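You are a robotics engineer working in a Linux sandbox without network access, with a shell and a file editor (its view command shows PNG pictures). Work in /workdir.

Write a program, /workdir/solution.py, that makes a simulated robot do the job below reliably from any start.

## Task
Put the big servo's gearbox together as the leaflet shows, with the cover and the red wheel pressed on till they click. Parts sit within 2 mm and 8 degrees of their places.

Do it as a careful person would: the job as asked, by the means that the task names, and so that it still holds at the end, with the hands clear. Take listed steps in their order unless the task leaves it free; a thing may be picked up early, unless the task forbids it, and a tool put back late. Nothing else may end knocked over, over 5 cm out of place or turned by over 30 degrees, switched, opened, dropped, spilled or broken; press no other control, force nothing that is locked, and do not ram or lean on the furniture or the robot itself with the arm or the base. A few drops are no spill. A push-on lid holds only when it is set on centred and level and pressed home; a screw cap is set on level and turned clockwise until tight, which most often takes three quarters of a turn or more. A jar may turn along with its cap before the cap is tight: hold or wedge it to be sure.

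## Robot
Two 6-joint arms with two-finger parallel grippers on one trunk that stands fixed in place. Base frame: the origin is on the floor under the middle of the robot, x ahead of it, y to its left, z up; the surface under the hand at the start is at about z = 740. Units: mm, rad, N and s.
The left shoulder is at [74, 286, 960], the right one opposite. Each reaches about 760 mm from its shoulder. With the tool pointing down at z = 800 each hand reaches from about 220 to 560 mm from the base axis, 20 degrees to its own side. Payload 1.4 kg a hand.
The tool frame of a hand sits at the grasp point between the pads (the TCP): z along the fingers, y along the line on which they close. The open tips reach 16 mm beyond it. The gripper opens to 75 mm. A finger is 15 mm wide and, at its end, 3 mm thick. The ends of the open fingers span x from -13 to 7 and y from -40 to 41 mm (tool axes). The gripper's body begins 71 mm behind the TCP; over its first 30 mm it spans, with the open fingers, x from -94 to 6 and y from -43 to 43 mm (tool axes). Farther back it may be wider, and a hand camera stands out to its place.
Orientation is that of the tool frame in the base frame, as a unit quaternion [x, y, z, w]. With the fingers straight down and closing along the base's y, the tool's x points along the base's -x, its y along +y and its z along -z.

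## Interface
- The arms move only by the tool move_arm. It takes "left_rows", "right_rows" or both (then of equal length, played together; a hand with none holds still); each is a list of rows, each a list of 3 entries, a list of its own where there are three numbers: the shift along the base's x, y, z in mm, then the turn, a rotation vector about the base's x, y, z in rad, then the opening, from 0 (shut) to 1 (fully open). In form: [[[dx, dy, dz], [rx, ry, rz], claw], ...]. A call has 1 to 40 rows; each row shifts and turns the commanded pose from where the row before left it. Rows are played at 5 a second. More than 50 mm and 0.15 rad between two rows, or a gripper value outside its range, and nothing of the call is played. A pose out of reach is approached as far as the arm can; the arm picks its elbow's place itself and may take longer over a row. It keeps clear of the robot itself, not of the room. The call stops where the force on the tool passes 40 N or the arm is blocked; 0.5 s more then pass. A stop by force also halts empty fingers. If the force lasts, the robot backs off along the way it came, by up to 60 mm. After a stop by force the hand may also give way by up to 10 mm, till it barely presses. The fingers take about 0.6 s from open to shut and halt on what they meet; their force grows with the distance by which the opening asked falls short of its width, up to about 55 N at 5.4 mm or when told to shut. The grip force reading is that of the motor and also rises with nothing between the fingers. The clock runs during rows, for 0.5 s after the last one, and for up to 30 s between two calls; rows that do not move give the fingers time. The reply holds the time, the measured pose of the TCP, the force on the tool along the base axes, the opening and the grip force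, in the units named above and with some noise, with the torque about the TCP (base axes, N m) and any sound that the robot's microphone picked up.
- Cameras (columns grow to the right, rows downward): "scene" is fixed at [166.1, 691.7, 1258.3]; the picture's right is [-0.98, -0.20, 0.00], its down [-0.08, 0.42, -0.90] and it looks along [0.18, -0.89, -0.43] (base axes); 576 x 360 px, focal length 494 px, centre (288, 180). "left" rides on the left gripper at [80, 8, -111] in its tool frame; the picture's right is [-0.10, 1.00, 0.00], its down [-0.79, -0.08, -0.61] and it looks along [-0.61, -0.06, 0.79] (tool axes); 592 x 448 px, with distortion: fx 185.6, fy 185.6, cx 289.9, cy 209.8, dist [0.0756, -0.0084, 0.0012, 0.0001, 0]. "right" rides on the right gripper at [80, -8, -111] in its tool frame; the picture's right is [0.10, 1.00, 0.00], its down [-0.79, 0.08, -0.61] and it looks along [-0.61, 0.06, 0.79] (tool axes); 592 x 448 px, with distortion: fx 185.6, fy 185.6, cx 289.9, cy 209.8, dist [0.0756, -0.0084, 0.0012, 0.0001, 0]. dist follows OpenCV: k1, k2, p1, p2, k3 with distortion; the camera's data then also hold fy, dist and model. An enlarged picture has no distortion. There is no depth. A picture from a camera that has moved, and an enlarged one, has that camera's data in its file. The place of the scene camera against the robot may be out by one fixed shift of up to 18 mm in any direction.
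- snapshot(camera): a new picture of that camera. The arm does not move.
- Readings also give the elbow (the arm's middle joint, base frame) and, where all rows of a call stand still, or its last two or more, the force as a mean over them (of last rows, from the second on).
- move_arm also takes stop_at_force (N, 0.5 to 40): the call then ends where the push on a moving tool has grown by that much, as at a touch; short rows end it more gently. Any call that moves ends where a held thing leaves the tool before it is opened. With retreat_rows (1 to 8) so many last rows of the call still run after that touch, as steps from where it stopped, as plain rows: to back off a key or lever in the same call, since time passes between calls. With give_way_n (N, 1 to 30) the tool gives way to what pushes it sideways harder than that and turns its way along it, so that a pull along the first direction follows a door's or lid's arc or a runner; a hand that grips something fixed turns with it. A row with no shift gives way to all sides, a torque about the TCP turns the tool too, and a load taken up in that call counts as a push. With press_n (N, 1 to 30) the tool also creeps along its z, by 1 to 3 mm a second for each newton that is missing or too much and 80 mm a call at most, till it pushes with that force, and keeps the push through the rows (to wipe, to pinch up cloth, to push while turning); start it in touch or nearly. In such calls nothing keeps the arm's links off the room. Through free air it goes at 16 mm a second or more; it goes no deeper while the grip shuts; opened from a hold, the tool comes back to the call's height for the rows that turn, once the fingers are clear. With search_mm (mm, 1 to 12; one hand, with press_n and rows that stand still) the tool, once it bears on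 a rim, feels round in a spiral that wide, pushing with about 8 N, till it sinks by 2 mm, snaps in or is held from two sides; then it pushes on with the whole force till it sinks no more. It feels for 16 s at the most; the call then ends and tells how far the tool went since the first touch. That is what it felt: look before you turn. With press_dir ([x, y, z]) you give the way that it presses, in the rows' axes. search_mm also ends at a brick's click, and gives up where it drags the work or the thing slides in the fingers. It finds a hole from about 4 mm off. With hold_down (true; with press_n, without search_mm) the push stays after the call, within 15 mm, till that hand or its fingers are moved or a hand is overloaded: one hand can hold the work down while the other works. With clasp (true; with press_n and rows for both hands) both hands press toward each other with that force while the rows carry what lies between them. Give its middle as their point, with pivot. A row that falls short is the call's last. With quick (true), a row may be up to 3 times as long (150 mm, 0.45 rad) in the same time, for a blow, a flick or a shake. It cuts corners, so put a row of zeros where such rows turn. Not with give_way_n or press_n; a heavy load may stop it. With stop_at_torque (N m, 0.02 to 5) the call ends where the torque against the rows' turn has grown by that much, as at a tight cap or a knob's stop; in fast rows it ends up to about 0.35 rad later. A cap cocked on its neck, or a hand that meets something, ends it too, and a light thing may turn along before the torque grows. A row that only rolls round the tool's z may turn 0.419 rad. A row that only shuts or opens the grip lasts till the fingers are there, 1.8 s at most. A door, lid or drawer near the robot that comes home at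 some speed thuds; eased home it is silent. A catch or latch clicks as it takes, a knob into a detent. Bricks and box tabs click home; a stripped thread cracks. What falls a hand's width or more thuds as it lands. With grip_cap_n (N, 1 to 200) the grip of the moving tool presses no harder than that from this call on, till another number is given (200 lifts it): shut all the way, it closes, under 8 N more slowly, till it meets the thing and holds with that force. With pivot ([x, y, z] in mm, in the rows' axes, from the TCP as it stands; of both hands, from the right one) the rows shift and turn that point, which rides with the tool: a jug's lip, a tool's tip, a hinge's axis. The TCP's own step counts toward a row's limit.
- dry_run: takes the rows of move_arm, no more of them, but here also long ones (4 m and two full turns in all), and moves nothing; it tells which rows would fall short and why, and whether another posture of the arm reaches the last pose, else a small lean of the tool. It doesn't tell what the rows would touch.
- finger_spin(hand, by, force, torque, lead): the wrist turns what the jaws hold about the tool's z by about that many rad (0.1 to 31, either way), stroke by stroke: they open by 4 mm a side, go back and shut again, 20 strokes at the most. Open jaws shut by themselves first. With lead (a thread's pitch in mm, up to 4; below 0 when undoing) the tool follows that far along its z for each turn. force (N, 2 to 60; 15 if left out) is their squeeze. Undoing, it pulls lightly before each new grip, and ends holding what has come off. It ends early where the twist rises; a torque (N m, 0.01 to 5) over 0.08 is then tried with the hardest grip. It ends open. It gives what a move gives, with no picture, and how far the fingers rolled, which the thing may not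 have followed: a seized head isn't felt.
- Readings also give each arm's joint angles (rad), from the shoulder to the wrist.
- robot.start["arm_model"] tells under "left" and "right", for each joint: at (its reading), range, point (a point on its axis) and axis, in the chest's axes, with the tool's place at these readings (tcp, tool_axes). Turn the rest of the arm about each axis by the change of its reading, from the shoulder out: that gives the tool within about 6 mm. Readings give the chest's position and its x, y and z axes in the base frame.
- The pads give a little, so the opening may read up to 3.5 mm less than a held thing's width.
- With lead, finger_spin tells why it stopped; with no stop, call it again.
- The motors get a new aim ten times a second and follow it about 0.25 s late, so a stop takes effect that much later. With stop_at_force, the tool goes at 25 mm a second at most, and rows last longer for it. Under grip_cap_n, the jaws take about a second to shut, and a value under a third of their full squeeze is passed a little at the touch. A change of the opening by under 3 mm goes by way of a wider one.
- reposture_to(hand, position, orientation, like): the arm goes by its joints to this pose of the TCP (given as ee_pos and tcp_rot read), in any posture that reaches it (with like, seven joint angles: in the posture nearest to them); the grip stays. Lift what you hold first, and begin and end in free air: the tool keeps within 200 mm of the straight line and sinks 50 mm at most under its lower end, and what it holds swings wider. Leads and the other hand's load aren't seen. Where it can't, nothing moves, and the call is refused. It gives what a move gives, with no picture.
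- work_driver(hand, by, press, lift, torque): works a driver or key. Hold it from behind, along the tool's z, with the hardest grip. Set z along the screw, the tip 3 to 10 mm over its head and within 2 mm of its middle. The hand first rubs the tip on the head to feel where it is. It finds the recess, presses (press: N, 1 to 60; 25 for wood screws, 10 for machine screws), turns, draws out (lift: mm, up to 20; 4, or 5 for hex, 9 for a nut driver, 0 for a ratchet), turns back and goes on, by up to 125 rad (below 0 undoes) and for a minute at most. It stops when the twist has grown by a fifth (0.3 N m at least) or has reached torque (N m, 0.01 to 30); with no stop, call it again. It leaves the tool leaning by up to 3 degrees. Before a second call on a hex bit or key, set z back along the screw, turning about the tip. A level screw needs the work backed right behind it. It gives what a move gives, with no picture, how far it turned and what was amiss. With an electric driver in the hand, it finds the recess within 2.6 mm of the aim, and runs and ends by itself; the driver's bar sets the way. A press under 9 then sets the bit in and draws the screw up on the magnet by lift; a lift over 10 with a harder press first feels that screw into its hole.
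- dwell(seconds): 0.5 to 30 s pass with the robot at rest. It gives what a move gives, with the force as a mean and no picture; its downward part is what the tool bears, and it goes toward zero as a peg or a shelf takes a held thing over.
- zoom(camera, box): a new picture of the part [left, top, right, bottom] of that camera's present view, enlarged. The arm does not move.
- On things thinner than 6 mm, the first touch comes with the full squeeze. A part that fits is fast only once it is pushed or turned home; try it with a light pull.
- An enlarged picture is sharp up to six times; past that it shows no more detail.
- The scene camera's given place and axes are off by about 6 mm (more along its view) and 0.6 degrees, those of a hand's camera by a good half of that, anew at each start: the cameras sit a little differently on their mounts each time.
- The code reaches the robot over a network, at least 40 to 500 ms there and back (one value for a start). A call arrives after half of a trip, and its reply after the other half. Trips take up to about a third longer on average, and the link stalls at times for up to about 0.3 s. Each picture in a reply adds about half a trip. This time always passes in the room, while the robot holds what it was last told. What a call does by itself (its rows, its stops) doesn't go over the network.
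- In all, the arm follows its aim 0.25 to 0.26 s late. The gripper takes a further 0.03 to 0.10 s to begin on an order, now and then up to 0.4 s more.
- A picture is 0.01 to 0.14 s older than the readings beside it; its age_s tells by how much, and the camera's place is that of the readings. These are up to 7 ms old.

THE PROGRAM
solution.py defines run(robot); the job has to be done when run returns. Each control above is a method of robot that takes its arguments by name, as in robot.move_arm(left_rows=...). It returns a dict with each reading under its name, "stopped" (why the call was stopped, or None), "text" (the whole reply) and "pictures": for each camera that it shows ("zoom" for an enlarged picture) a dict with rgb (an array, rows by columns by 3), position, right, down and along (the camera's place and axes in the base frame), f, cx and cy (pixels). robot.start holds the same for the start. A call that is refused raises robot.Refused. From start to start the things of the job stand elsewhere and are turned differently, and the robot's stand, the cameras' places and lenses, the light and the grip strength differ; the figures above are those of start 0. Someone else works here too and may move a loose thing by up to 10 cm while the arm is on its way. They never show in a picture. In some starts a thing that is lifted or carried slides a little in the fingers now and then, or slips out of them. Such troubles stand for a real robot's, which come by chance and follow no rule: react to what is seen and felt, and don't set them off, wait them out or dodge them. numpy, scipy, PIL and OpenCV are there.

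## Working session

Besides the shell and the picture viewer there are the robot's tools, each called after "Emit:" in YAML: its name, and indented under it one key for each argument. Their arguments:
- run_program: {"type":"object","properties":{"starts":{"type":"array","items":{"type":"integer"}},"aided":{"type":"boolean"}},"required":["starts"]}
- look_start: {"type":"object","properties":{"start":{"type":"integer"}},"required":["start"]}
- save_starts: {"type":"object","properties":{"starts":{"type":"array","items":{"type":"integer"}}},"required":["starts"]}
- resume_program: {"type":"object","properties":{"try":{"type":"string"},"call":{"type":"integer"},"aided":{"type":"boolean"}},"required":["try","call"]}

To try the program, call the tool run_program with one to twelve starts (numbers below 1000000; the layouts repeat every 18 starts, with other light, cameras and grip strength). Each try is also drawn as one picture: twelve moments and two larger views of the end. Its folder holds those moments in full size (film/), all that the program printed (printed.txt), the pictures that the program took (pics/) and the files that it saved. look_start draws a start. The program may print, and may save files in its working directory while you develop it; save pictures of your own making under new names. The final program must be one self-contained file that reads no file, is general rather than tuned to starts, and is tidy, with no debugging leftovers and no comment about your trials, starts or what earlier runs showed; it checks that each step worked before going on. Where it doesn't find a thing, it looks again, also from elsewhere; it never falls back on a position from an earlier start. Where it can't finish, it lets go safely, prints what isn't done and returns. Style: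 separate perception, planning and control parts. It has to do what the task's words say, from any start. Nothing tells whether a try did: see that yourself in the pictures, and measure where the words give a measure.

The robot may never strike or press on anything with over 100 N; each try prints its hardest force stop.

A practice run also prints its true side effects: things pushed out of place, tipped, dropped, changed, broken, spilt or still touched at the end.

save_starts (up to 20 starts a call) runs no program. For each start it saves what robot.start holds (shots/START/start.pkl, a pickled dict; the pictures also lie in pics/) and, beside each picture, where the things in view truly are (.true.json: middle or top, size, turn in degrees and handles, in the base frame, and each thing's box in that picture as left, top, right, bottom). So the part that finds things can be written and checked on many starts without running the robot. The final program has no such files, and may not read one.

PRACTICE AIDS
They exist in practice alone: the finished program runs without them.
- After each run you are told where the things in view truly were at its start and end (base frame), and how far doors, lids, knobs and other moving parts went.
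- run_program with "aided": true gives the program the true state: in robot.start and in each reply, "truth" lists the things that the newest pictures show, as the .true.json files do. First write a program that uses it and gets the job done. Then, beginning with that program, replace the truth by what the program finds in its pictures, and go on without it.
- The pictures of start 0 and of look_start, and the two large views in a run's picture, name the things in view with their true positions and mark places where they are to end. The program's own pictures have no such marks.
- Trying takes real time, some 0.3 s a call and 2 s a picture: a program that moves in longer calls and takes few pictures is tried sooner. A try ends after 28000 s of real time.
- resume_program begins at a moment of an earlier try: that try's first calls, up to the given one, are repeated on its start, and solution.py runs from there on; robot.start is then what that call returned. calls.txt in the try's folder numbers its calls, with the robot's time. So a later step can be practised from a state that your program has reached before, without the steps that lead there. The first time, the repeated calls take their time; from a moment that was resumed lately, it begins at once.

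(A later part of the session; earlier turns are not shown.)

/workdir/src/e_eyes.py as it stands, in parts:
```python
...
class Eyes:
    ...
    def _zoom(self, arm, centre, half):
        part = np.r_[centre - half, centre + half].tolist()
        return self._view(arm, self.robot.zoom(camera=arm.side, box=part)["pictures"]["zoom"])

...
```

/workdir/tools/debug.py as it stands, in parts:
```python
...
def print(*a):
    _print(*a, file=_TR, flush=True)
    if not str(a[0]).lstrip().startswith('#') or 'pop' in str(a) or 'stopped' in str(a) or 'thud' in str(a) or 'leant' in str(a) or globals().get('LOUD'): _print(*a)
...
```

Emit:
run_program:
  starts: [312,313,314,315,316,317,4000,4001,4002,4003,4004,4005]
  aided: false

```text
start 312: the program ran to its end; ended at 421 s after 266 calls; force stops 0; side effects: none; picture: runs/063_start312/film.png
truly, at the start (base frame, mm): nylon gear middle [561.0, 45.0, 746.0], turned 130.0 degrees; output gear middle [359.0, -26.0, 753.0], turned -62.0 degrees; gear cover middle [384.0, 76.0, 751.0], turned 34.0 degrees; servo wheel middle [523.0, -55.0, 745.0], turned 70.0 degrees; new propeller middle [445.0, -250.0, 746.0], turned 0.0 degrees; spinner nut middle [380.0, -315.0, 755.0], turned -90.0 degrees; cracked propeller middle [315.0, -390.0, 746.0], turned -90.0 degrees
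truly, at the end (base frame, mm): nylon gear middle [485.0, 79.0, 798.0], turned 130.0 degrees; output gear middle [485.0, 60.0, 806.0], turned -44.0 degrees; gear cover middle [485.0, 70.0, 797.0], turned -90.0 degrees; servo wheel middle [485.0, 60.0, 818.0], turned 150.0 degrees; cracked propeller middle [315.0, -390.0, 746.0], turned -90.0 degrees; spinner nut middle [380.0, -315.0, 755.0], turned -90.0 degrees; new propeller middle [445.0, -250.0, 746.0], turned 0.0 degrees; scrap tray middle [435.0, -595.0, 752.0], turned -90.0 degrees
The gearbox is together.

start 313: the program ran to its end; ended at 384 s after 223 calls; force stops 0; side effects: none; picture: runs/063_start313/film.png
truly, at the start (base frame, mm): nylon gear middle [260.0, -214.0, 746.0], turned 84.0 degrees; output gear middle [300.0, -70.0, 753.0], turned 146.0 degrees; gear cover middle [384.0, 38.0, 751.0], turned -71.0 degrees; servo wheel middle [308.0, -148.0, 745.0], turned 162.0 degrees; new propeller middle [395.0, -400.0, 746.0], turned 0.0 degrees; spinner nut middle [330.0, -465.0, 755.0], turned -90.0 degrees; leaflet middle [602.0, -86.0, 873.0], turned -104.0 degrees; cracked propeller middle [265.0, -540.0, 746.0], turned -90.0 degrees
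truly, at the end (base frame, mm): nylon gear middle [435.0, -71.0, 798.0], turned 74.0 degrees; output gear middle [435.0, -90.0, 806.0], turned 132.0 degrees; gear cover middle [435.0, -80.0, 797.0], turned -90.0 degrees; servo wheel middle [435.0, -90.0, 818.0], turned 150.0 degrees; spinner nut middle [330.0, -465.0, 755.0], turned -90.0 degrees; new propeller middle [395.0, -400.0, 746.0], turned 0.0 degrees; cracked propeller middle [265.0, -540.0, 746.0], turned -90.0 degrees; scrap tray middle [385.0, -745.0, 752.0], turned -90.0 degrees
The gearbox is together.

start 314: the program ran to its end; ended at 515 s after 271 calls; force stops 0; side effects: none; picture: runs/063_start314/film.png
truly, at the start (base frame, mm): nylon gear middle [483.0, 53.0, 746.0], turned -99.0 degrees; output gear middle [278.0, 78.0, 753.0], turned 64.0 degrees; gear cover middle [362.0, -149.0, 751.0], turned 40.0 degrees; servo wheel middle [329.0, 165.0, 745.0], turned 60.0 degrees; new propeller middle [345.0, -300.0, 746.0], turned 0.0 degrees; spinner nut middle [280.0, -365.0, 755.0], turned -90.0 degrees; leaflet middle [641.0, -2.0, 873.0], turned -84.0 degrees; cracked propeller middle [215.0, -440.0, 746.0], turned -90.0 degrees
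truly, at the end (base frame, mm): nylon gear middle [385.0, 29.0, 798.0], turned -70.0 degrees; output gear middle [385.0, 10.0, 806.0], turned 65.0 degrees; gear cover middle [385.0, 20.0, 797.0], turned -90.0 degrees; servo wheel middle [385.0, 10.0, 818.0], turned 30.0 degrees; spinner nut middle [280.0, -365.0, 755.0], turned -90.0 degrees; cracked propeller middle [215.0, -440.0, 746.0], turned -90.0 degrees; new propeller middle [345.0, -300.0, 746.0], turned 0.0 degrees; scrap tray middle [335.0, -645.0, 752.0], turned -90.0 degrees; leaflet middle [634.0, -470.0, 873.0], turned -90.0 degrees
The gearbox is together.

start 315: the program ran to its end; ended at 409 s after 284 calls; force stops 0; side effects: none; picture: runs/063_start315/film.png
truly, at the start (base frame, mm): nylon gear middle [437.0, -53.0, 746.0], turned 140.0 degrees; output gear middle [398.0, 255.0, 753.0], turned 56.0 degrees; gear cover middle [276.0, -56.0, 751.0], turned 13.0 degrees; servo wheel middle [359.0, 139.0, 745.0], turned 8.0 degrees; new propeller middle [395.0, -250.0, 746.0], turned 0.0 degrees; spinner nut middle [330.0, -315.0, 755.0], turned -90.0 degrees; cracked propeller middle [265.0, -390.0, 746.0], turned -90.0 degrees
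truly, at the end (base frame, mm): nylon gear middle [435.0, 79.0, 798.0], turned 150.0 degrees; output gear middle [435.0, 60.0, 806.0], turned 23.0 degrees; gear cover middle [435.0, 70.0, 797.0], turned -90.0 degrees; servo wheel middle [435.0, 60.0, 818.0], turned 0.0 degrees; cracked propeller middle [265.0, -390.0, 746.0], turned -90.0 degrees; spinner nut middle [330.0, -315.0, 755.0], turned -90.0 degrees; new propeller middle [395.0, -250.0, 746.0], turned 0.0 degrees; scrap tray middle [385.0, -595.0, 752.0], turned -90.0 degrees; leaflet middle [684.0, -420.0, 873.0], turned -90.0 degrees
the output gear is not where it was
The gearbox is together.

start 316: the program ran to its end; ended at 609 s after 377 calls; force stops 0; side effects: none; picture: runs/063_start316/film.png
truly, at the start (base frame, mm): nylon gear middle [410.0, 149.0, 746.0], turned -168.0 degrees; output gear middle [359.0, 121.0, 753.0], turned 119.0 degrees; gear cover middle [517.0, 8.0, 751.0], turned -118.0 degrees; servo wheel middle [367.0, -54.0, 745.0], turned -90.0 degrees; spinner nut middle [380.0, -265.0, 755.0], turned -90.0 degrees; new propeller middle [445.0, -200.0, 746.0], turned 0.0 degrees; cracked propeller middle [315.0, -340.0, 746.0], turned -90.0 degrees
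truly, at the end (base frame, mm): nylon gear middle [485.0, 129.0, 798.0], turned -159.0 degrees; output gear middle [485.0, 110.0, 806.0], turned 124.0 degrees; gear cover middle [485.0, 120.0, 797.0], turned -89.0 degrees; servo wheel middle [485.0, 110.0, 818.0], turned -59.0 degrees; cracked propeller middle [315.0, -340.0, 746.0], turned -90.0 degrees; spinner nut middle [380.0, -265.0, 755.0], turned -90.0 degrees; scrap tray middle [435.0, -545.0, 752.0], turned -90.0 degrees; new propeller middle [445.0, -200.0, 746.0], turned 0.0 degrees; plywood rib middle [480.0, -709.0, 763.0], turned -90.0 degrees
The gearbox is together.

start 317: the program ran to its end; ended at 385 s after 260 calls; force stops 0; side effects: none; picture: runs/063_start317/film.png
truly, at the start (base frame, mm): nylon gear middle [301.0, 34.0, 746.0], turned 161.0 degrees; output gear middle [365.0, -131.0, 753.0], turned 135.0 degrees; gear cover middle [399.0, -275.0, 751.0], turned 89.0 degrees; servo wheel middle [324.0, -272.0, 745.0], turned 118.0 degrees; new propeller middle [395.0, -400.0, 746.0], turned 0.0 degrees; spinner nut middle [330.0, -465.0, 755.0], turned -90.0 degrees; cracked propeller middle [265.0, -540.0, 746.0], turned -90.0 degrees; leaflet middle [673.0, -121.0, 873.0], turned -92.0 degrees
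truly, at the end (base frame, mm): nylon gear middle [435.0, -71.0, 798.0], turned 136.0 degrees; output gear middle [435.0, -90.0, 806.0], turned 135.0 degrees; gear cover middle [435.0, -80.0, 797.0], turned -90.0 degrees; servo wheel middle [435.0, -90.0, 818.0], turned 150.0 degrees; spinner nut middle [330.0, -465.0, 755.0], turned -90.0 degrees; new propeller middle [395.0, -400.0, 746.0], turned 0.0 degrees; cracked propeller middle [265.0, -540.0, 746.0], turned -90.0 degrees; scrap tray middle [385.0, -745.0, 752.0], turned -90.0 degrees
The gearbox is together.

start 4000: the program ran to its end; ended at 338 s after 225 calls; force stops 0; side effects: none; picture: runs/063_start4000/film.png
truly, at the start (base frame, mm): nylon gear middle [336.0, 87.0, 746.0], turned -97.0 degrees; output gear middle [251.0, -38.0, 753.0], turned 142.0 degrees; gear cover middle [392.0, -179.0, 751.0], turned 117.0 degrees; servo wheel middle [475.0, -69.0, 745.0], turned -54.0 degrees; new propeller middle [345.0, -350.0, 746.0], turned 0.0 degrees; spinner nut middle [280.0, -415.0, 755.0], turned -90.0 degrees; cracked propeller middle [215.0, -490.0, 746.0], turned -90.0 degrees; leaflet middle [660.0, 7.0, 873.0], turned -91.0 degrees
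truly, at the end (base frame, mm): nylon gear middle [385.0, -21.0, 798.0], turned -112.0 degrees; output gear middle [385.0, -40.0, 806.0], turned 110.0 degrees; gear cover middle [385.0, -30.0, 797.0], turned -90.0 degrees; servo wheel middle [385.0, -40.0, 818.0], turned -30.0 degrees; spinner nut middle [280.0, -415.0, 755.0], turned -90.0 degrees; new propeller middle [345.0, -350.0, 746.0], turned 0.0 degrees; cracked propeller middle [215.0, -490.0, 746.0], turned -90.0 degrees; scrap tray middle [335.0, -695.0, 752.0], turned -90.0 degrees; leaflet middle [634.0, -520.0, 873.0], turned -90.0 degrees
The gearbox is together.

start 4001: the program ran to its end; ended at 356 s after 235 calls; force stops 0; side effects: none; picture: runs/063_start4001/film.png
truly, at the start (base frame, mm): nylon gear middle [227.0, 57.0, 746.0], turned 66.0 degrees; output gear middle [337.0, 84.0, 753.0], turned -85.0 degrees; gear cover middle [234.0, -36.0, 751.0], turned -83.0 degrees; servo wheel middle [305.0, -82.0, 745.0], turned 106.0 degrees; new propeller middle [345.0, -350.0, 746.0], turned 0.0 degrees; spinner nut middle [280.0, -415.0, 755.0], turned -90.0 degrees; leaflet middle [610.0, -19.0, 873.0], turned -89.0 degrees; cracked propeller middle [215.0, -490.0, 746.0], turned -90.0 degrees
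truly, at the end (base frame, mm): nylon gear middle [385.0, -21.0, 798.0], turned 18.0 degrees; output gear middle [385.0, -40.0, 806.0], turned -100.0 degrees; gear cover middle [385.0, -30.0, 797.0], turned -90.0 degrees; servo wheel middle [385.0, -40.0, 818.0], turned 120.0 degrees; spinner nut middle [280.0, -415.0, 755.0], turned -90.0 degrees; cracked propeller middle [215.0, -490.0, 746.0], turned -90.0 degrees; new propeller middle [345.0, -350.0, 746.0], turned 0.0 degrees; scrap tray middle [335.0, -695.0, 752.0], turned -90.0 degrees; leaflet middle [634.0, -520.0, 873.0], turned -90.0 degrees
The gearbox is together.

start 4002: the program ran to its end; ended at 443 s after 290 calls; force stops 0; side effects: none; picture: runs/063_start4002/film.png
truly, at the start (base frame, mm): nylon gear middle [561.0, 45.0, 746.0], turned 130.0 degrees; output gear middle [359.0, -26.0, 753.0], turned -62.0 degrees; gear cover middle [385.0, 76.0, 751.0], turned 34.0 degrees; servo wheel middle [523.0, -55.0, 745.0], turned 70.0 degrees; new propeller middle [445.0, -250.0, 746.0], turned 0.0 degrees; spinner nut middle [380.0, -315.0, 755.0], turned -90.0 degrees; cracked propeller middle [315.0, -390.0, 746.0], turned -90.0 degrees
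truly, at the end (base frame, mm): nylon gear middle [485.0, 79.0, 798.0], turned 130.0 degrees; output gear middle [485.0, 60.0, 806.0], turned -42.0 degrees; gear cover middle [485.0, 70.0, 797.0], turned -90.0 degrees; servo wheel middle [485.0, 60.0, 818.0], turned 150.0 degrees; cracked propeller middle [315.0, -390.0, 746.0], turned -90.0 degrees; spinner nut middle [380.0, -315.0, 755.0], turned -90.0 degrees; new propeller middle [445.0, -250.0, 746.0], turned 0.0 degrees; scrap tray middle [435.0, -595.0, 752.0], turned -90.0 degrees
The gearbox is together.

start 4003: the program ran to its end; ended at 380 s after 236 calls; force stops 0; side effects: none; picture: runs/063_start4003/film.png
truly, at the start (base frame, mm): nylon gear middle [260.0, -214.0, 746.0], turned 84.0 degrees; output gear middle [300.0, -70.0, 753.0], turned 146.0 degrees; gear cover middle [384.0, 38.0, 751.0], turned -71.0 degrees; servo wheel middle [308.0, -148.0, 745.0], turned 162.0 degrees; new propeller middle [395.0, -400.0, 746.0], turned 0.0 degrees; spinner nut middle [330.0, -465.0, 755.0], turned -90.0 degrees; leaflet middle [602.0, -86.0, 873.0], turned -104.0 degrees; cracked propeller middle [265.0, -540.0, 746.0], turned -90.0 degrees
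truly, at the end (base frame, mm): nylon gear middle [435.0, -71.0, 798.0], turned 74.0 degrees; output gear middle [435.0, -90.0, 806.0], turned 130.0 degrees; gear cover middle [435.0, -80.0, 797.0], turned -90.0 degrees; servo wheel middle [435.0, -90.0, 818.0], turned 150.0 degrees; spinner nut middle [330.0, -465.0, 755.0], turned -90.0 degrees; new propeller middle [395.0, -400.0, 746.0], turned 0.0 degrees; cracked propeller middle [265.0, -540.0, 746.0], turned -90.0 degrees; scrap tray middle [385.0, -745.0, 752.0], turned -90.0 degrees
The gearbox is together.

start 4004: the program ran to its end; ended at 509 s after 314 calls; force stops 0; side effects: none; picture: runs/063_start4004/film.png
truly, at the start (base frame, mm): nylon gear middle [483.0, 54.0, 746.0], turned -99.0 degrees; output gear middle [278.0, 78.0, 753.0], turned 64.0 degrees; gear cover middle [362.0, -149.0, 751.0], turned 40.0 degrees; servo wheel middle [329.0, 165.0, 745.0], turned 60.0 degrees; new propeller middle [345.0, -300.0, 746.0], turned 0.0 degrees; spinner nut middle [280.0, -365.0, 755.0], turned -90.0 degrees; leaflet middle [641.0, -2.0, 873.0], turned -84.0 degrees; cracked propeller middle [215.0, -440.0, 746.0], turned -90.0 degrees
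truly, at the end (base frame, mm): nylon gear middle [385.0, 29.0, 798.0], turned -70.0 degrees; output gear middle [385.0, 10.0, 806.0], turned 73.0 degrees; gear cover middle [385.0, 20.0, 797.0], turned -91.0 degrees; servo wheel middle [385.0, 10.0, 818.0], turned 60.0 degrees; spinner nut middle [280.0, -365.0, 755.0], turned -90.0 degrees; cracked propeller middle [215.0, -440.0, 746.0], turned -90.0 degrees; new propeller middle [345.0, -300.0, 746.0], turned 0.0 degrees; scrap tray middle [335.0, -645.0, 752.0], turned -90.0 degrees; leaflet middle [634.0, -470.0, 873.0], turned -90.0 degrees
the output gear is not where it was
the cover has slipped out of the fingers
The gearbox is together.

start 4005: the program ran to its end; ended at 482 s after 318 calls; force stops 0; side effects: none; picture: runs/063_start4005/film.png
truly, at the start (base frame, mm): nylon gear middle [438.0, -53.0, 746.0], turned 140.0 degrees; output gear middle [398.0, 255.0, 753.0], turned 56.0 degrees; gear cover middle [276.0, -56.0, 751.0], turned 13.0 degrees; servo wheel middle [359.0, 139.0, 745.0], turned 8.0 degrees; new propeller middle [395.0, -250.0, 746.0], turned 0.0 degrees; spinner nut middle [330.0, -315.0, 755.0], turned -90.0 degrees; cracked propeller middle [265.0, -390.0, 746.0], turned -90.0 degrees; leaflet middle [702.0, 42.0, 873.0], turned -101.0 degrees
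truly, at the end (base frame, mm): gear cover middle [435.0, 70.0, 797.0], turned -90.0 degrees; servo wheel middle [435.0, 60.0, 818.0], turned 0.0 degrees; cracked propeller middle [265.0, -390.0, 746.0], turned -90.0 degrees; spinner nut middle [330.0, -315.0, 755.0], turned -90.0 degrees; new propeller middle [395.0, -250.0, 746.0], turned 0.0 degrees; scrap tray middle [385.0, -595.0, 752.0], turned -90.0 degrees
the nylon gear has slipped out of the fingers
the cover is not where it was
The gearbox is together.
```

View /workdir/runs/063_start4005/film.png

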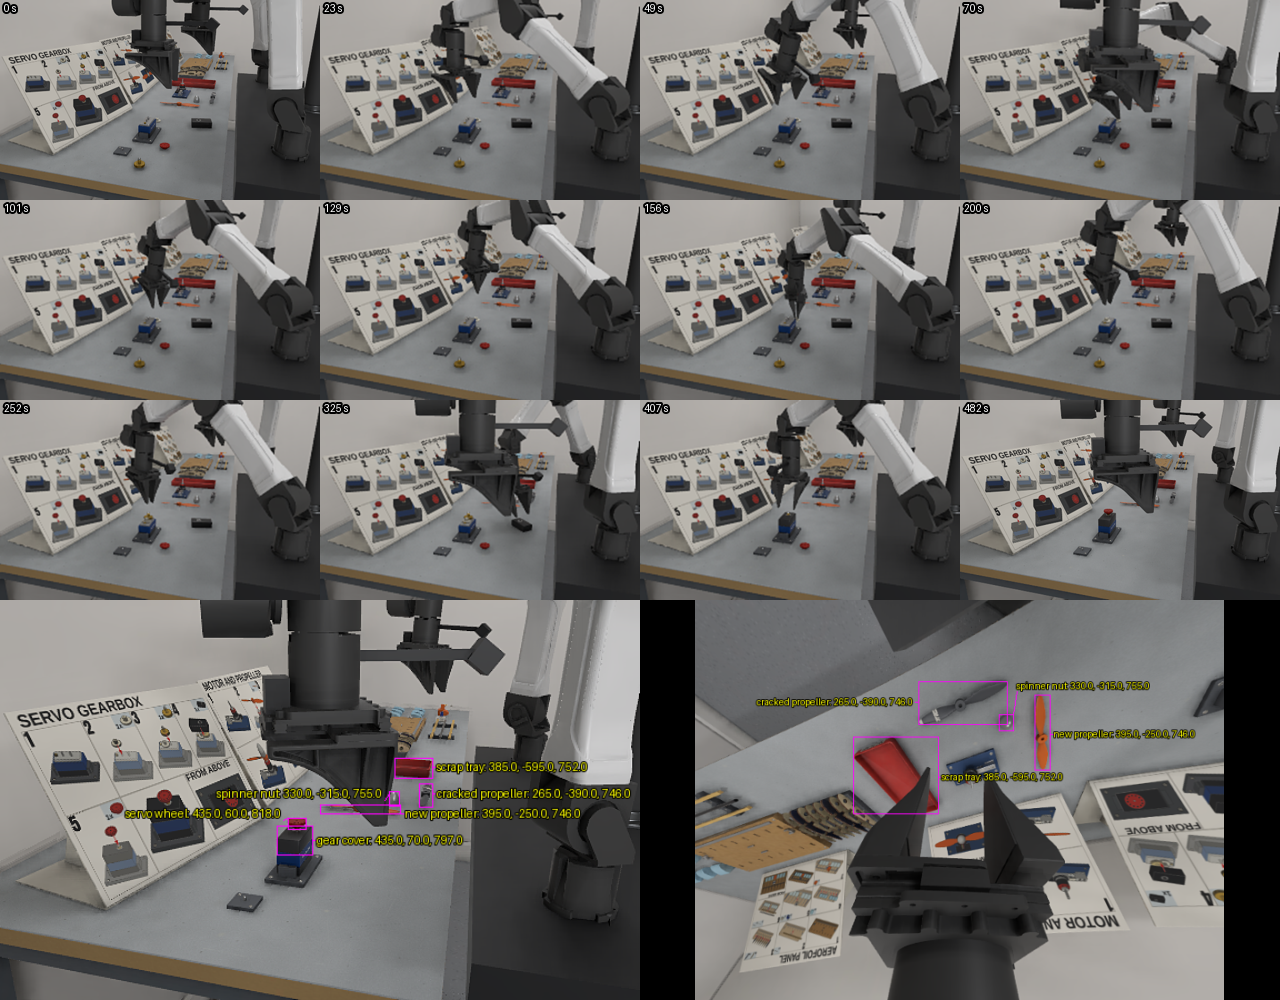

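View /workdir/runs/063_start4004/film.png

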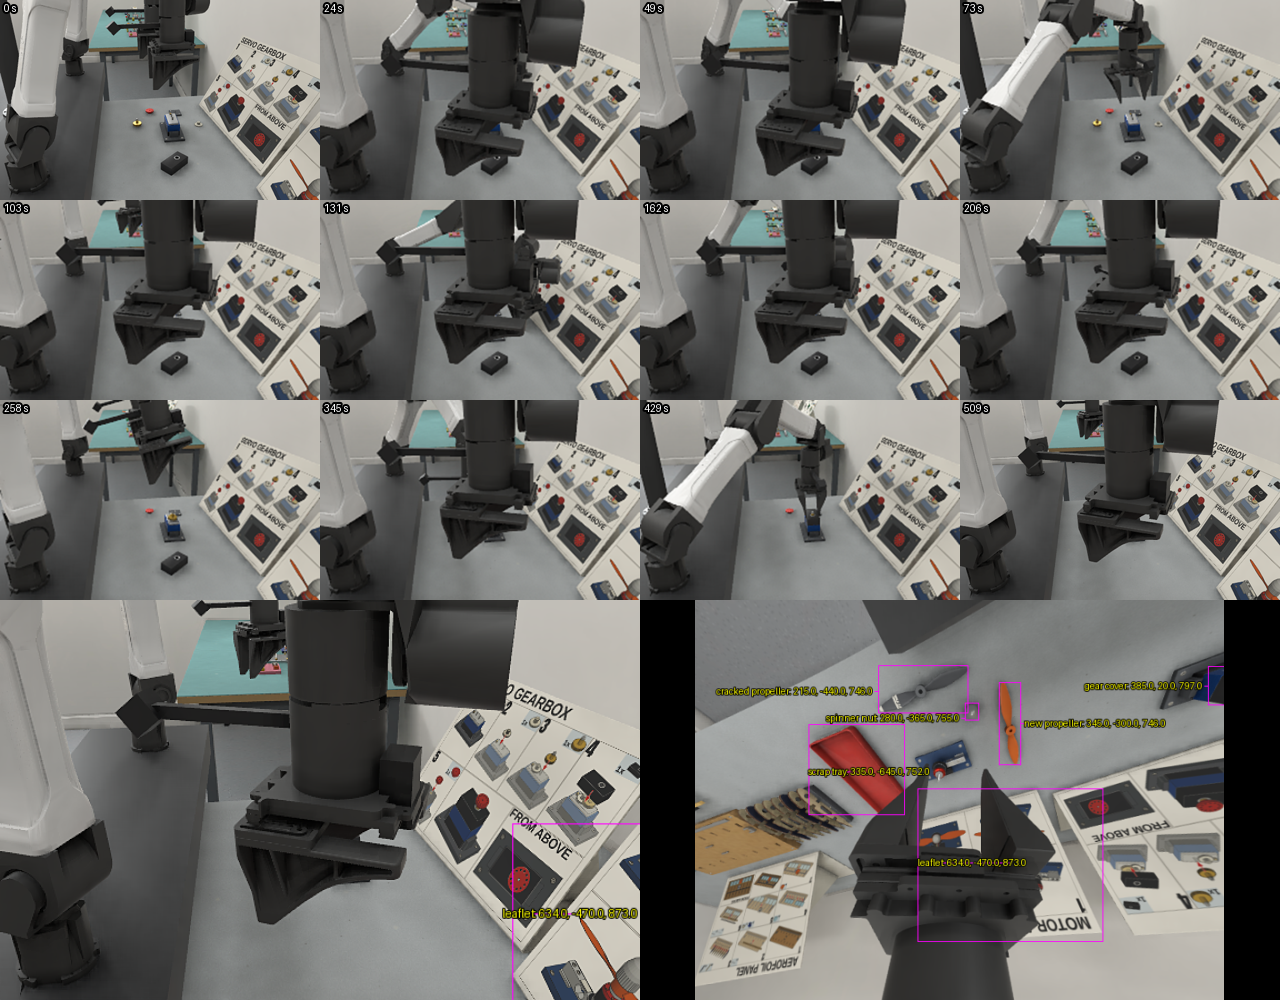

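```bash
cd /workdir; ls runs/063_start4005 runs/063_start4005/film; ls runs/063_start4005/pics | head -150 | tr '\n' ' '; echo; head -5 runs/063_start4005/calls.txt | cut -c1-400; cat tools/ov.py; for d in runs/063_*; do echo $d $(grep -ci "click\|snap[^s]" $d/calls.txt) $(grep -ci "thud" $d/calls.txt); done
```

```text
runs/063_start4005:
calls.txt
film
film.png
pics
printed.txt
solution.py

runs/063_start4005/film:
00_0s.png
01_23s.png
02_49s.png
03_70s.png
04_101s.png
05_129s.png
06_156s.png
07_200s.png
08_252s.png
09_325s.png
10_407s.png
11_482s.png
000_left.json 000_left.png 000_right.json 000_right.png 000_scene.json 000_scene.png 007_zoom.json 007_zoom.png 008_zoom.json 008_zoom.png 009_zoom.json 009_zoom.png 010_zoom.json 010_zoom.png 018_zoom.json 018_zoom.png 019_zoom.json 019_zoom.png 024_zoom.json 024_zoom.png 030_zoom.json 030_zoom.png 036_zoom.json 036_zoom.png 045_zoom.json 045_zoom.png 047_zoom.json 047_zoom.png 050_zoom.json 050_zoom.png 055_zoom.json 055_zoom.png 061_zoom.json 061_zoom.png 072_zoom.json 072_zoom.png 076_zoom.json 076_zoom.png 079_zoom.json 079_zoom.png 092_zoom.json 092_zoom.png 095_zoom.json 095_zoom.png 100_zoom.json 100_zoom.png 102_left.json 102_left.png 106_zoom.json 106_zoom.png 109_zoom.json 109_zoom.png 113_zoom.json 113_zoom.png 117_zoom.json 117_zoom.png 119_zoom.json 119_zoom.png 124_zoom.json 124_zoom.png 127_zoom.json 127_zoom.png 131_zoom.json 131_zoom.png 134_zoom.json 134_zoom.png 138_zoom.json 138_zoom.png 140_zoom.json 140_zoom.png 142_zoom.json 142_zoom.png 150_zoom.json 150_zoom.png 156_zoom.json 156_zoom.png 159_zoom.json 159_zoom.png 163_zoom.json 163_zoom.png 167_zoom.json 167_zoom.png 170_zoom.json 170_zoom.png 174_zoom.json 174_zoom.png 177_zoom.json 177_zoom.png 183_zoom.json 183_zoom.png 186_zoom.json 186_zoom.png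 188_zoom.json 188_zoom.png 195_zoom.json 195_zoom.png 201_zoom.json 201_zoom.png 205_left.json 205_left.png 211_zoom.json 211_zoom.png 212_zoom.json 212_zoom.png 218_zoom.json 218_zoom.png 221_zoom.json 221_zoom.png 224_zoom.json 224_zoom.png 229_zoom.json 229_zoom.png 248_zoom.json 248_zoom.png 252_zoom.json 252_zoom.png 255_zoom.json 255_zoom.png 259_zoom.json 259_zoom.png 263_zoom.json 263_zoom.png 267_zoom.json 267_zoom.png 272_zoom.json 272_zoom.png 275_zoom.json 275_zoom.png 278_zoom.json 278_zoom.png 281_zoom.json 281_zoom.png 283_zoom.json 283_zoom.png 285_zoom.json 285_zoom.png 288_zoom.json 288_zoom.png 290_zoom.json 290_zoom.png 303_zoom.json 303_zoom.png 323_zoom.json 323_zoom.png 326_zoom.json 326_zoom.png 329_zoom.json 329_zoom.png 332_zoom.json 332_zoom.png 
1 2.1 s move_arm
2 3.2 s dwell
3 4.2 s dwell
4 6.3 s move_arm
5 7.3 s dwell
exec(open('/workdir/tools/dev.py').read())
R=Run(sys.argv[1]); cols=int(sys.argv[2]); sc=float(sys.argv[3])
calls=[int(c) for c in sys.argv[4:]] or list(R.files)
tile([R.overlay(c,sc) for c in calls],cols)
runs/063_start312 0 0
runs/063_start313 0 0
runs/063_start314 0 0
runs/063_start315 0 0
runs/063_start316 0 0
runs/063_start317 0 0
runs/063_start4000 0 0
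runs/063_start4001 0 0
runs/063_start4002 0 0
runs/063_start4003 0 0
runs/063_start4004 0 0
runs/063_start4005 0 0
```

```bash
cd /workdir; python3 - <<'E'
import glob,cv2,numpy as np,os
def tile(files,labels,cols,out,w=400):
    ims=[]
    for f,l in zip(files,labels):
        im=cv2.imread(f); im=cv2.resize(im,(w,int(w*448/592)),interpolation=cv2.INTER_AREA)
        cv2.putText(im,l,(4,18),0,0.6,(0,255,255),2); ims.append(im)
    while len(ims)%cols: ims.append(np.zeros_like(ims[0]))
    cv2.imwrite(out,np.vstack([np.hstack(ims[i:i+cols]) for i in range(0,len(ims),cols)]))
ds=sorted(glob.glob('runs/063_*'))
tile([sorted(glob.glob(d+'/pics/*_zoom.png'))[-1] for d in ds],[d.split('start')[1] for d in ds],4,'view/final_ends.png')
c=['079_zoom','092_zoom','095_zoom','100_zoom','102_left','106_zoom','142_zoom','150_zoom','188_zoom','195_zoom','201_zoom','267_zoom']
tile(['runs/063_start4005/pics/%s.png'%x for x in c],c,4,'view/final_4005.png')
print(' '.join(os.path.basename(f)[:-4] for f in sorted(glob.glob('runs/063_start4004/pics/*.png'))))
E
```

```text
000_left 000_right 000_scene 006_zoom 007_zoom 008_zoom 009_zoom 017_zoom 018_zoom 022_zoom 029_zoom 036_zoom 045_zoom 046_zoom 051_zoom 059_zoom 065_zoom 075_zoom 078_zoom 082_zoom 089_zoom 099_zoom 104_zoom 107_zoom 111_zoom 114_zoom 117_zoom 129_zoom 131_zoom 133_zoom 141_zoom 147_zoom 150_zoom 155_left 158_zoom 162_zoom 165_zoom 169_zoom 173_zoom 176_zoom 179_zoom 183_zoom 185_zoom 187_zoom 195_zoom 203_zoom 204_zoom 210_zoom 213_zoom 216_zoom 221_zoom 243_zoom 246_zoom 249_zoom 252_zoom 257_zoom 260_left 267_zoom 270_zoom 273_zoom 277_zoom 282_zoom 286_zoom 289_zoom 295_zoom 297_zoom 299_zoom 301_zoom 311_zoom 319_zoom 322_zoom 325_zoom 329_zoom 332_zoom 336_zoom 339_zoom 341_zoom 343_zoom 345_zoom 354_zoom
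```

View /workdir/view/final_ends.png

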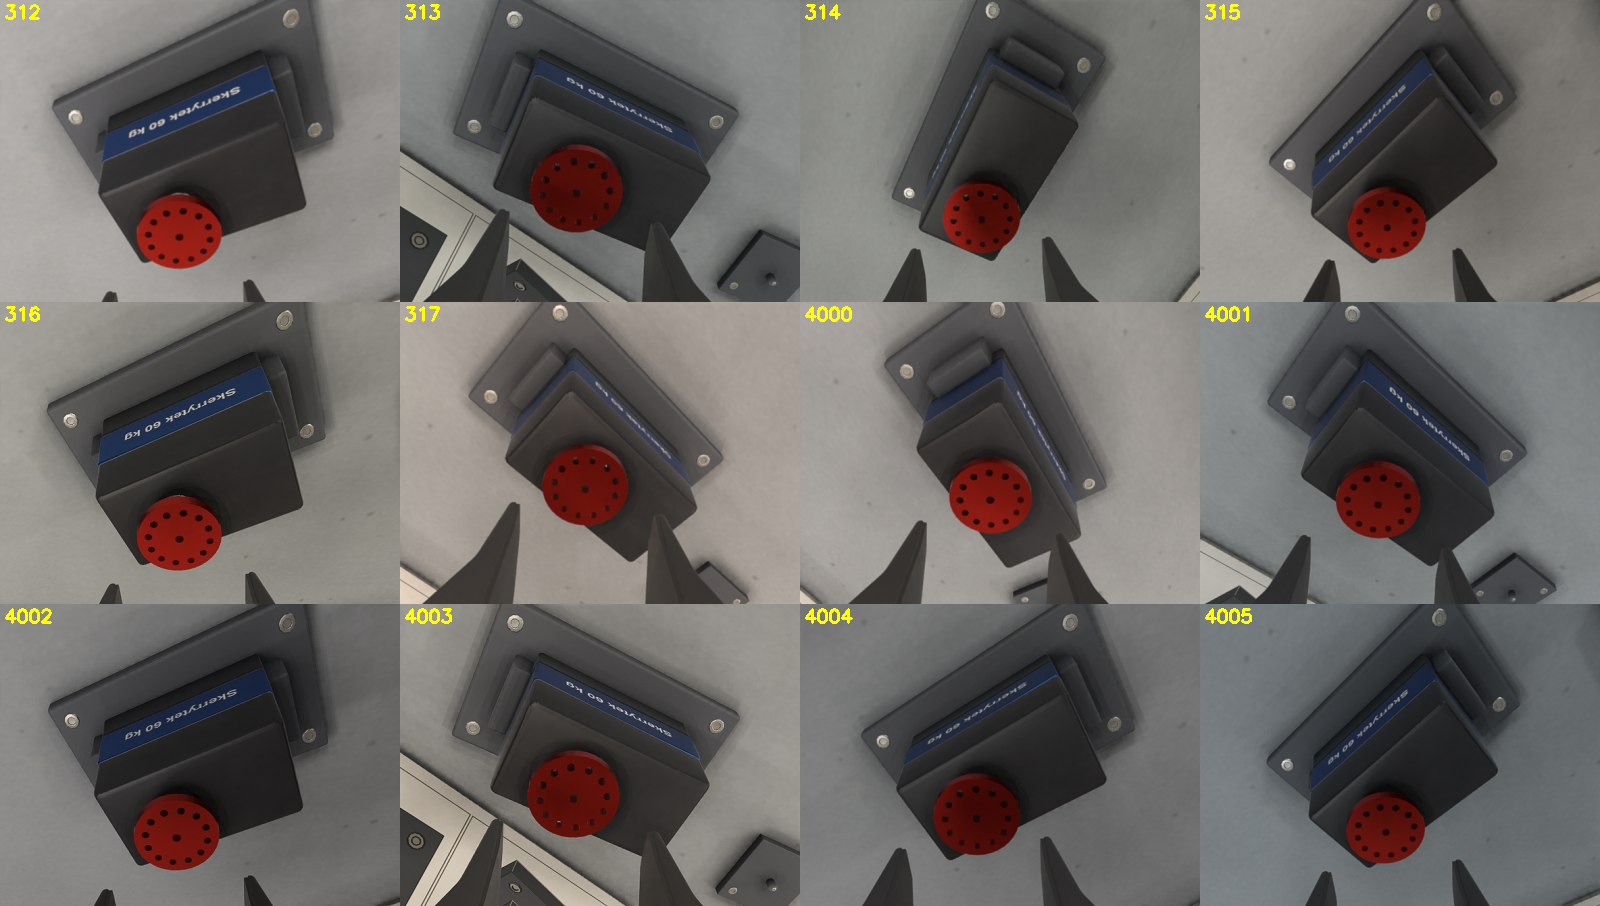

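View /workdir/view/final_4005.png

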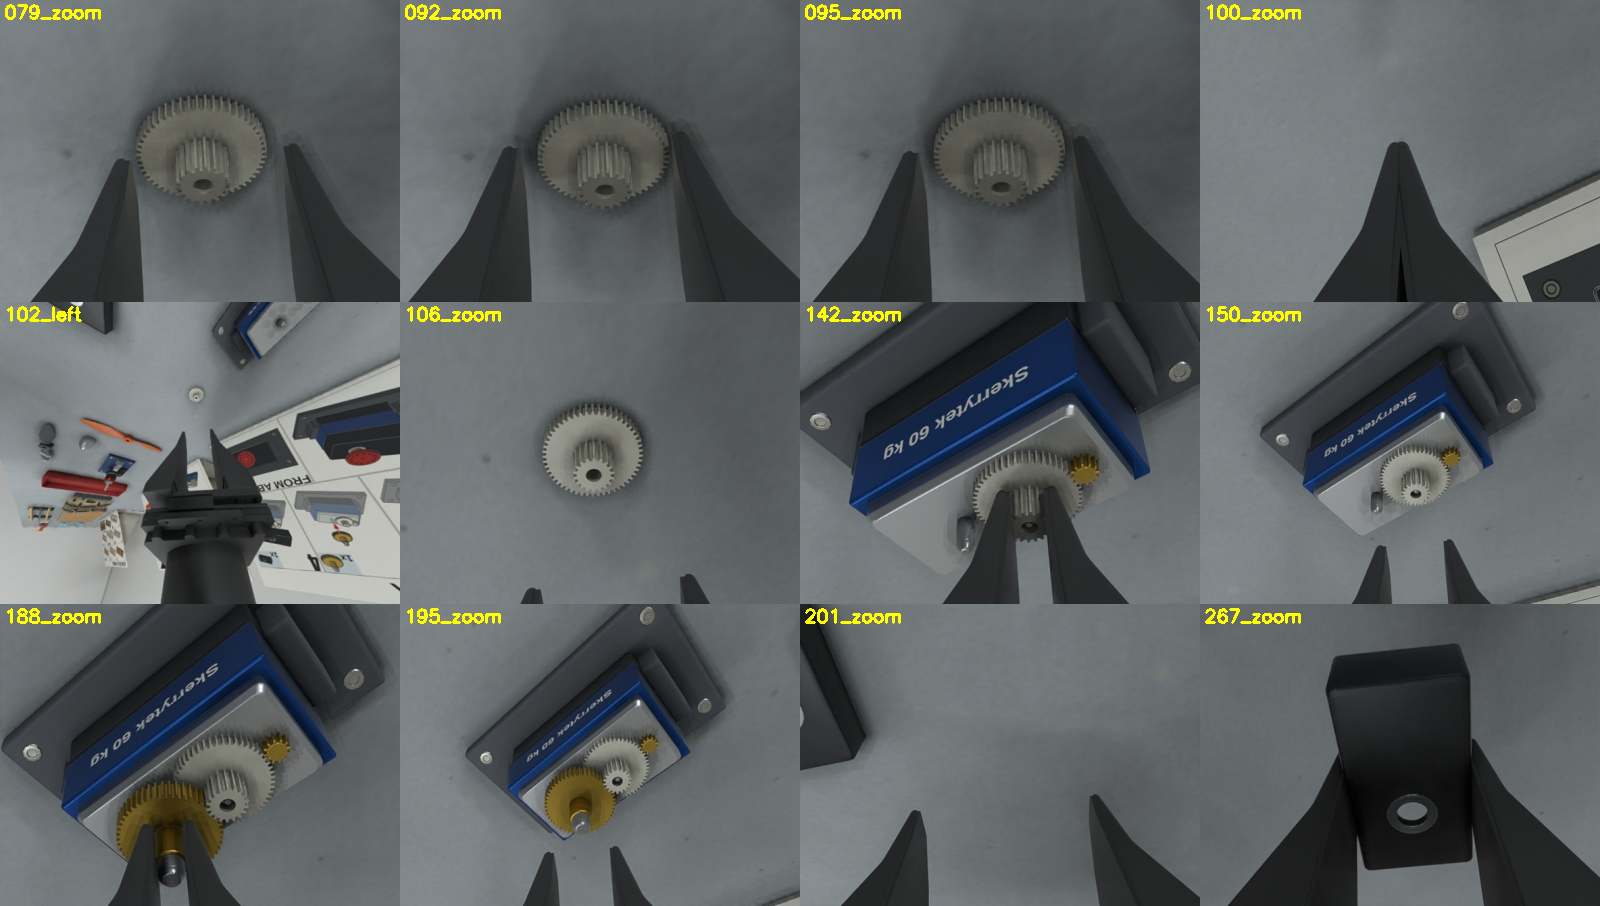

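```bash
cd /workdir; python3 - <<'E'
import glob,cv2,numpy as np,os
def tile(files,cols,out,w):
    ims=[]
    for f in files:
        im=cv2.imread(f); im=cv2.resize(im,(w,int(w*448/592)),interpolation=cv2.INTER_AREA)
        cv2.putText(im,os.path.basename(f)[:3],(2,14),0,0.5,(0,255,255),1); ims.append(im)
    while len(ims)%cols: ims.append(np.zeros_like(ims[0]))
    cv2.imwrite(out,np.vstack([np.hstack(ims[i:i+cols]) for i in range(0,len(ims),cols)]))
for s in (4004,316,314):
    fs=[f for f in sorted(glob.glob(f'runs/063_start{s}/pics/*.png')) if int(os.path.basename(f)[:3])>66]
    tile(fs,12,f'view/final_{s}.png',150)
E
```

```text
(no output)
```

View /workdir/view/final_4004.png

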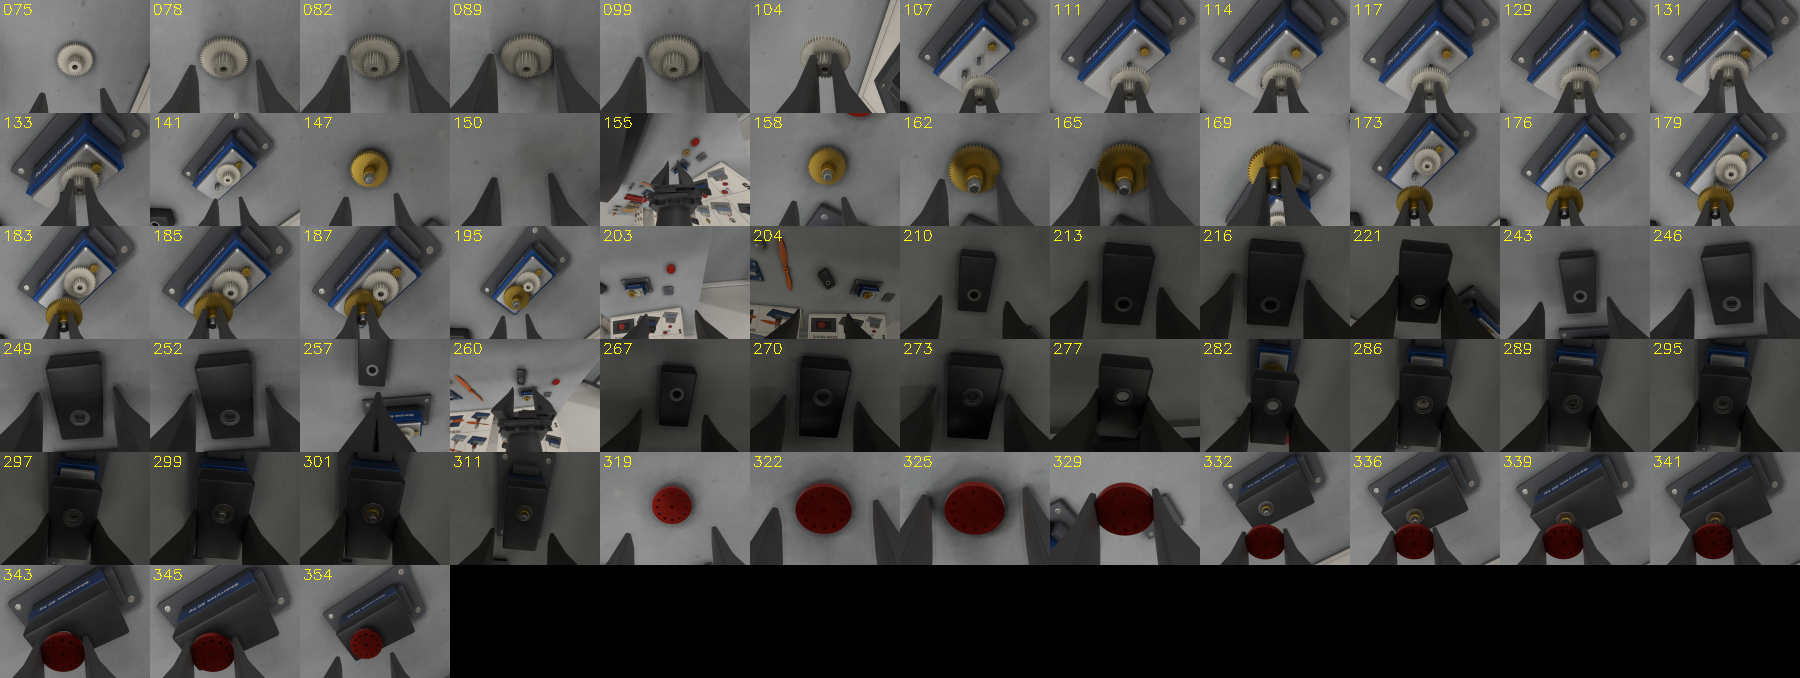

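View /workdir/view/final_316.png

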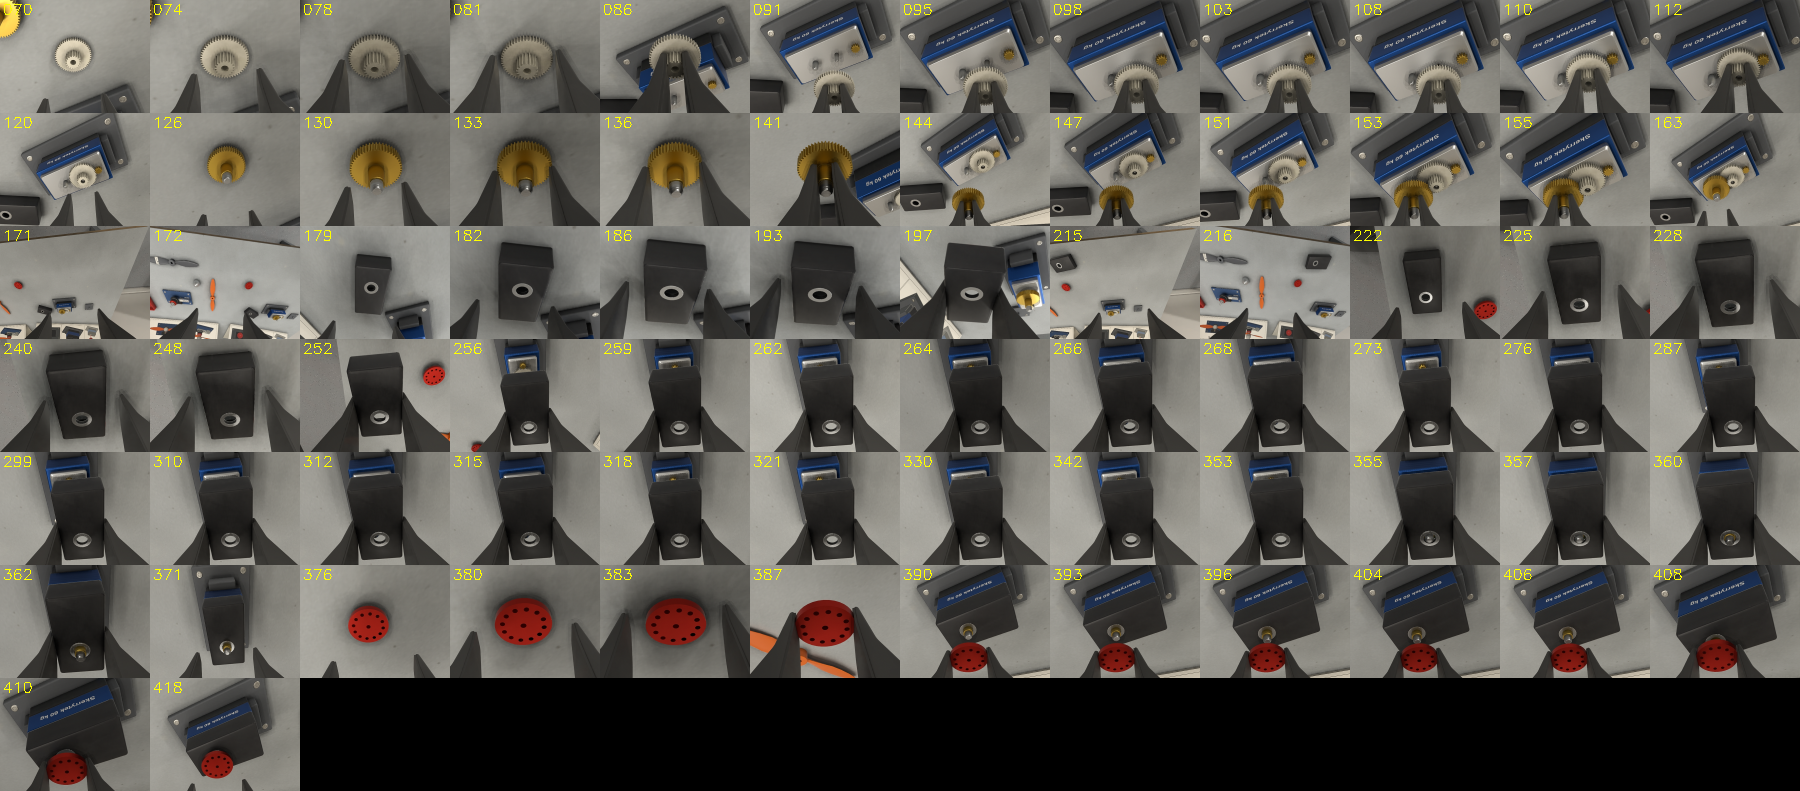

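View /workdir/view/final_314.png

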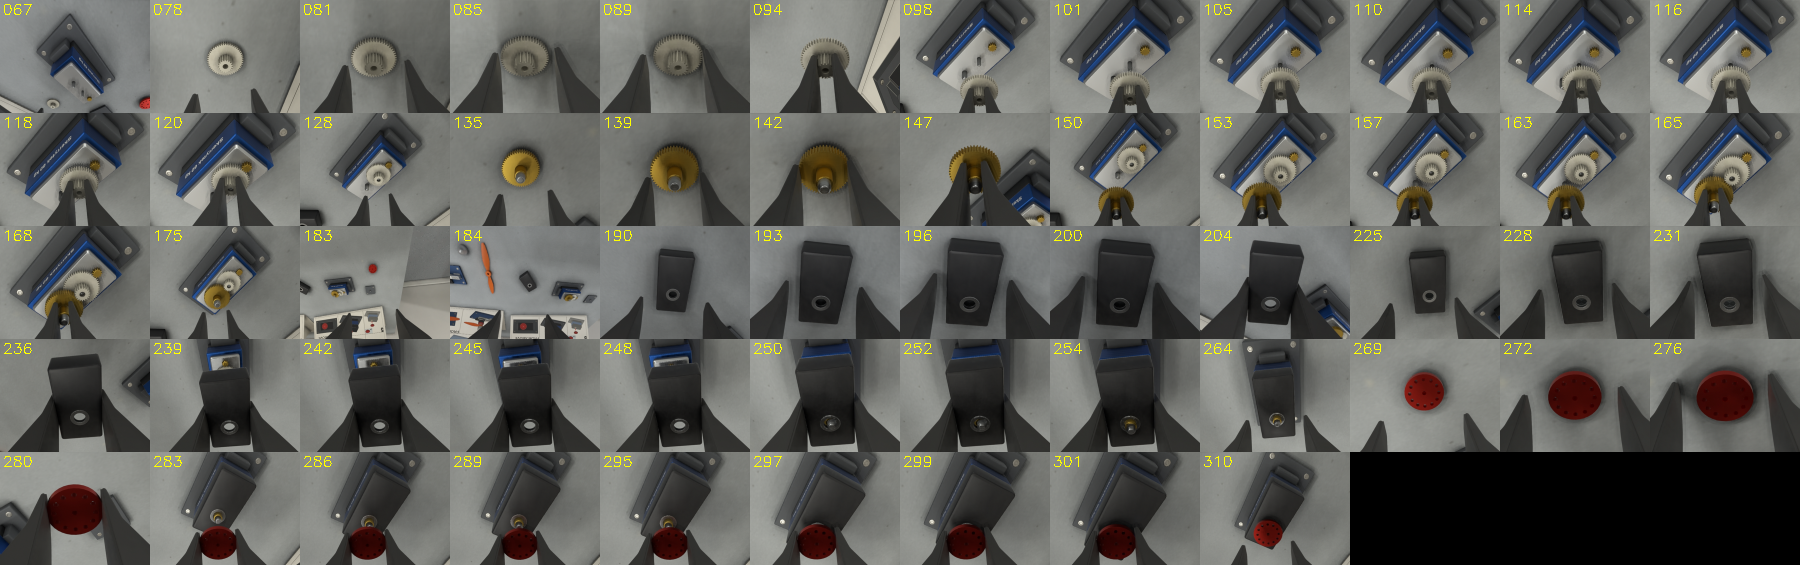

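```bash
cd /workdir; md5sum solution.py runs/063_start4005/solution.py; grep -n "^import\|^from" solution.py; grep -n "#" solution.py | grep -v "====="
```

```text
98366cfbec1dfe72608178b767c2cf27  solution.py
98366cfbec1dfe72608178b767c2cf27  runs/063_start4005/solution.py
1:import itertools
3:import cv2
4:import numpy as np
5:from scipy.spatial import ConvexHull
6:from scipy.spatial.transform import Rotation
10:# Geometry: poses are 4 x 4 matrices, lengths are mm, angles are rad
175:# Perception: fitting the outline of a model to an enlarged picture
387:# Perception: the shapes of the servo, its parts and the robot
516:FINGER_SECTIONS = [  # z, front x, back x, then y beyond half the opening: inner and outer front, outer and inner back
529:# Perception: where the hands and their cameras truly are
662:# Perception: looking at things with the hand cameras
817:# Control: one arm with its gripper
1121:# Perception: searching the bench
1311:# Planning: which arm takes a part, and how it holds it
1457:# Control: putting a held part into its seat
1587:# Control: the job
1611:    # ---- getting about
1642:    # ---- finding things
1745:    # ---- handling a part
```

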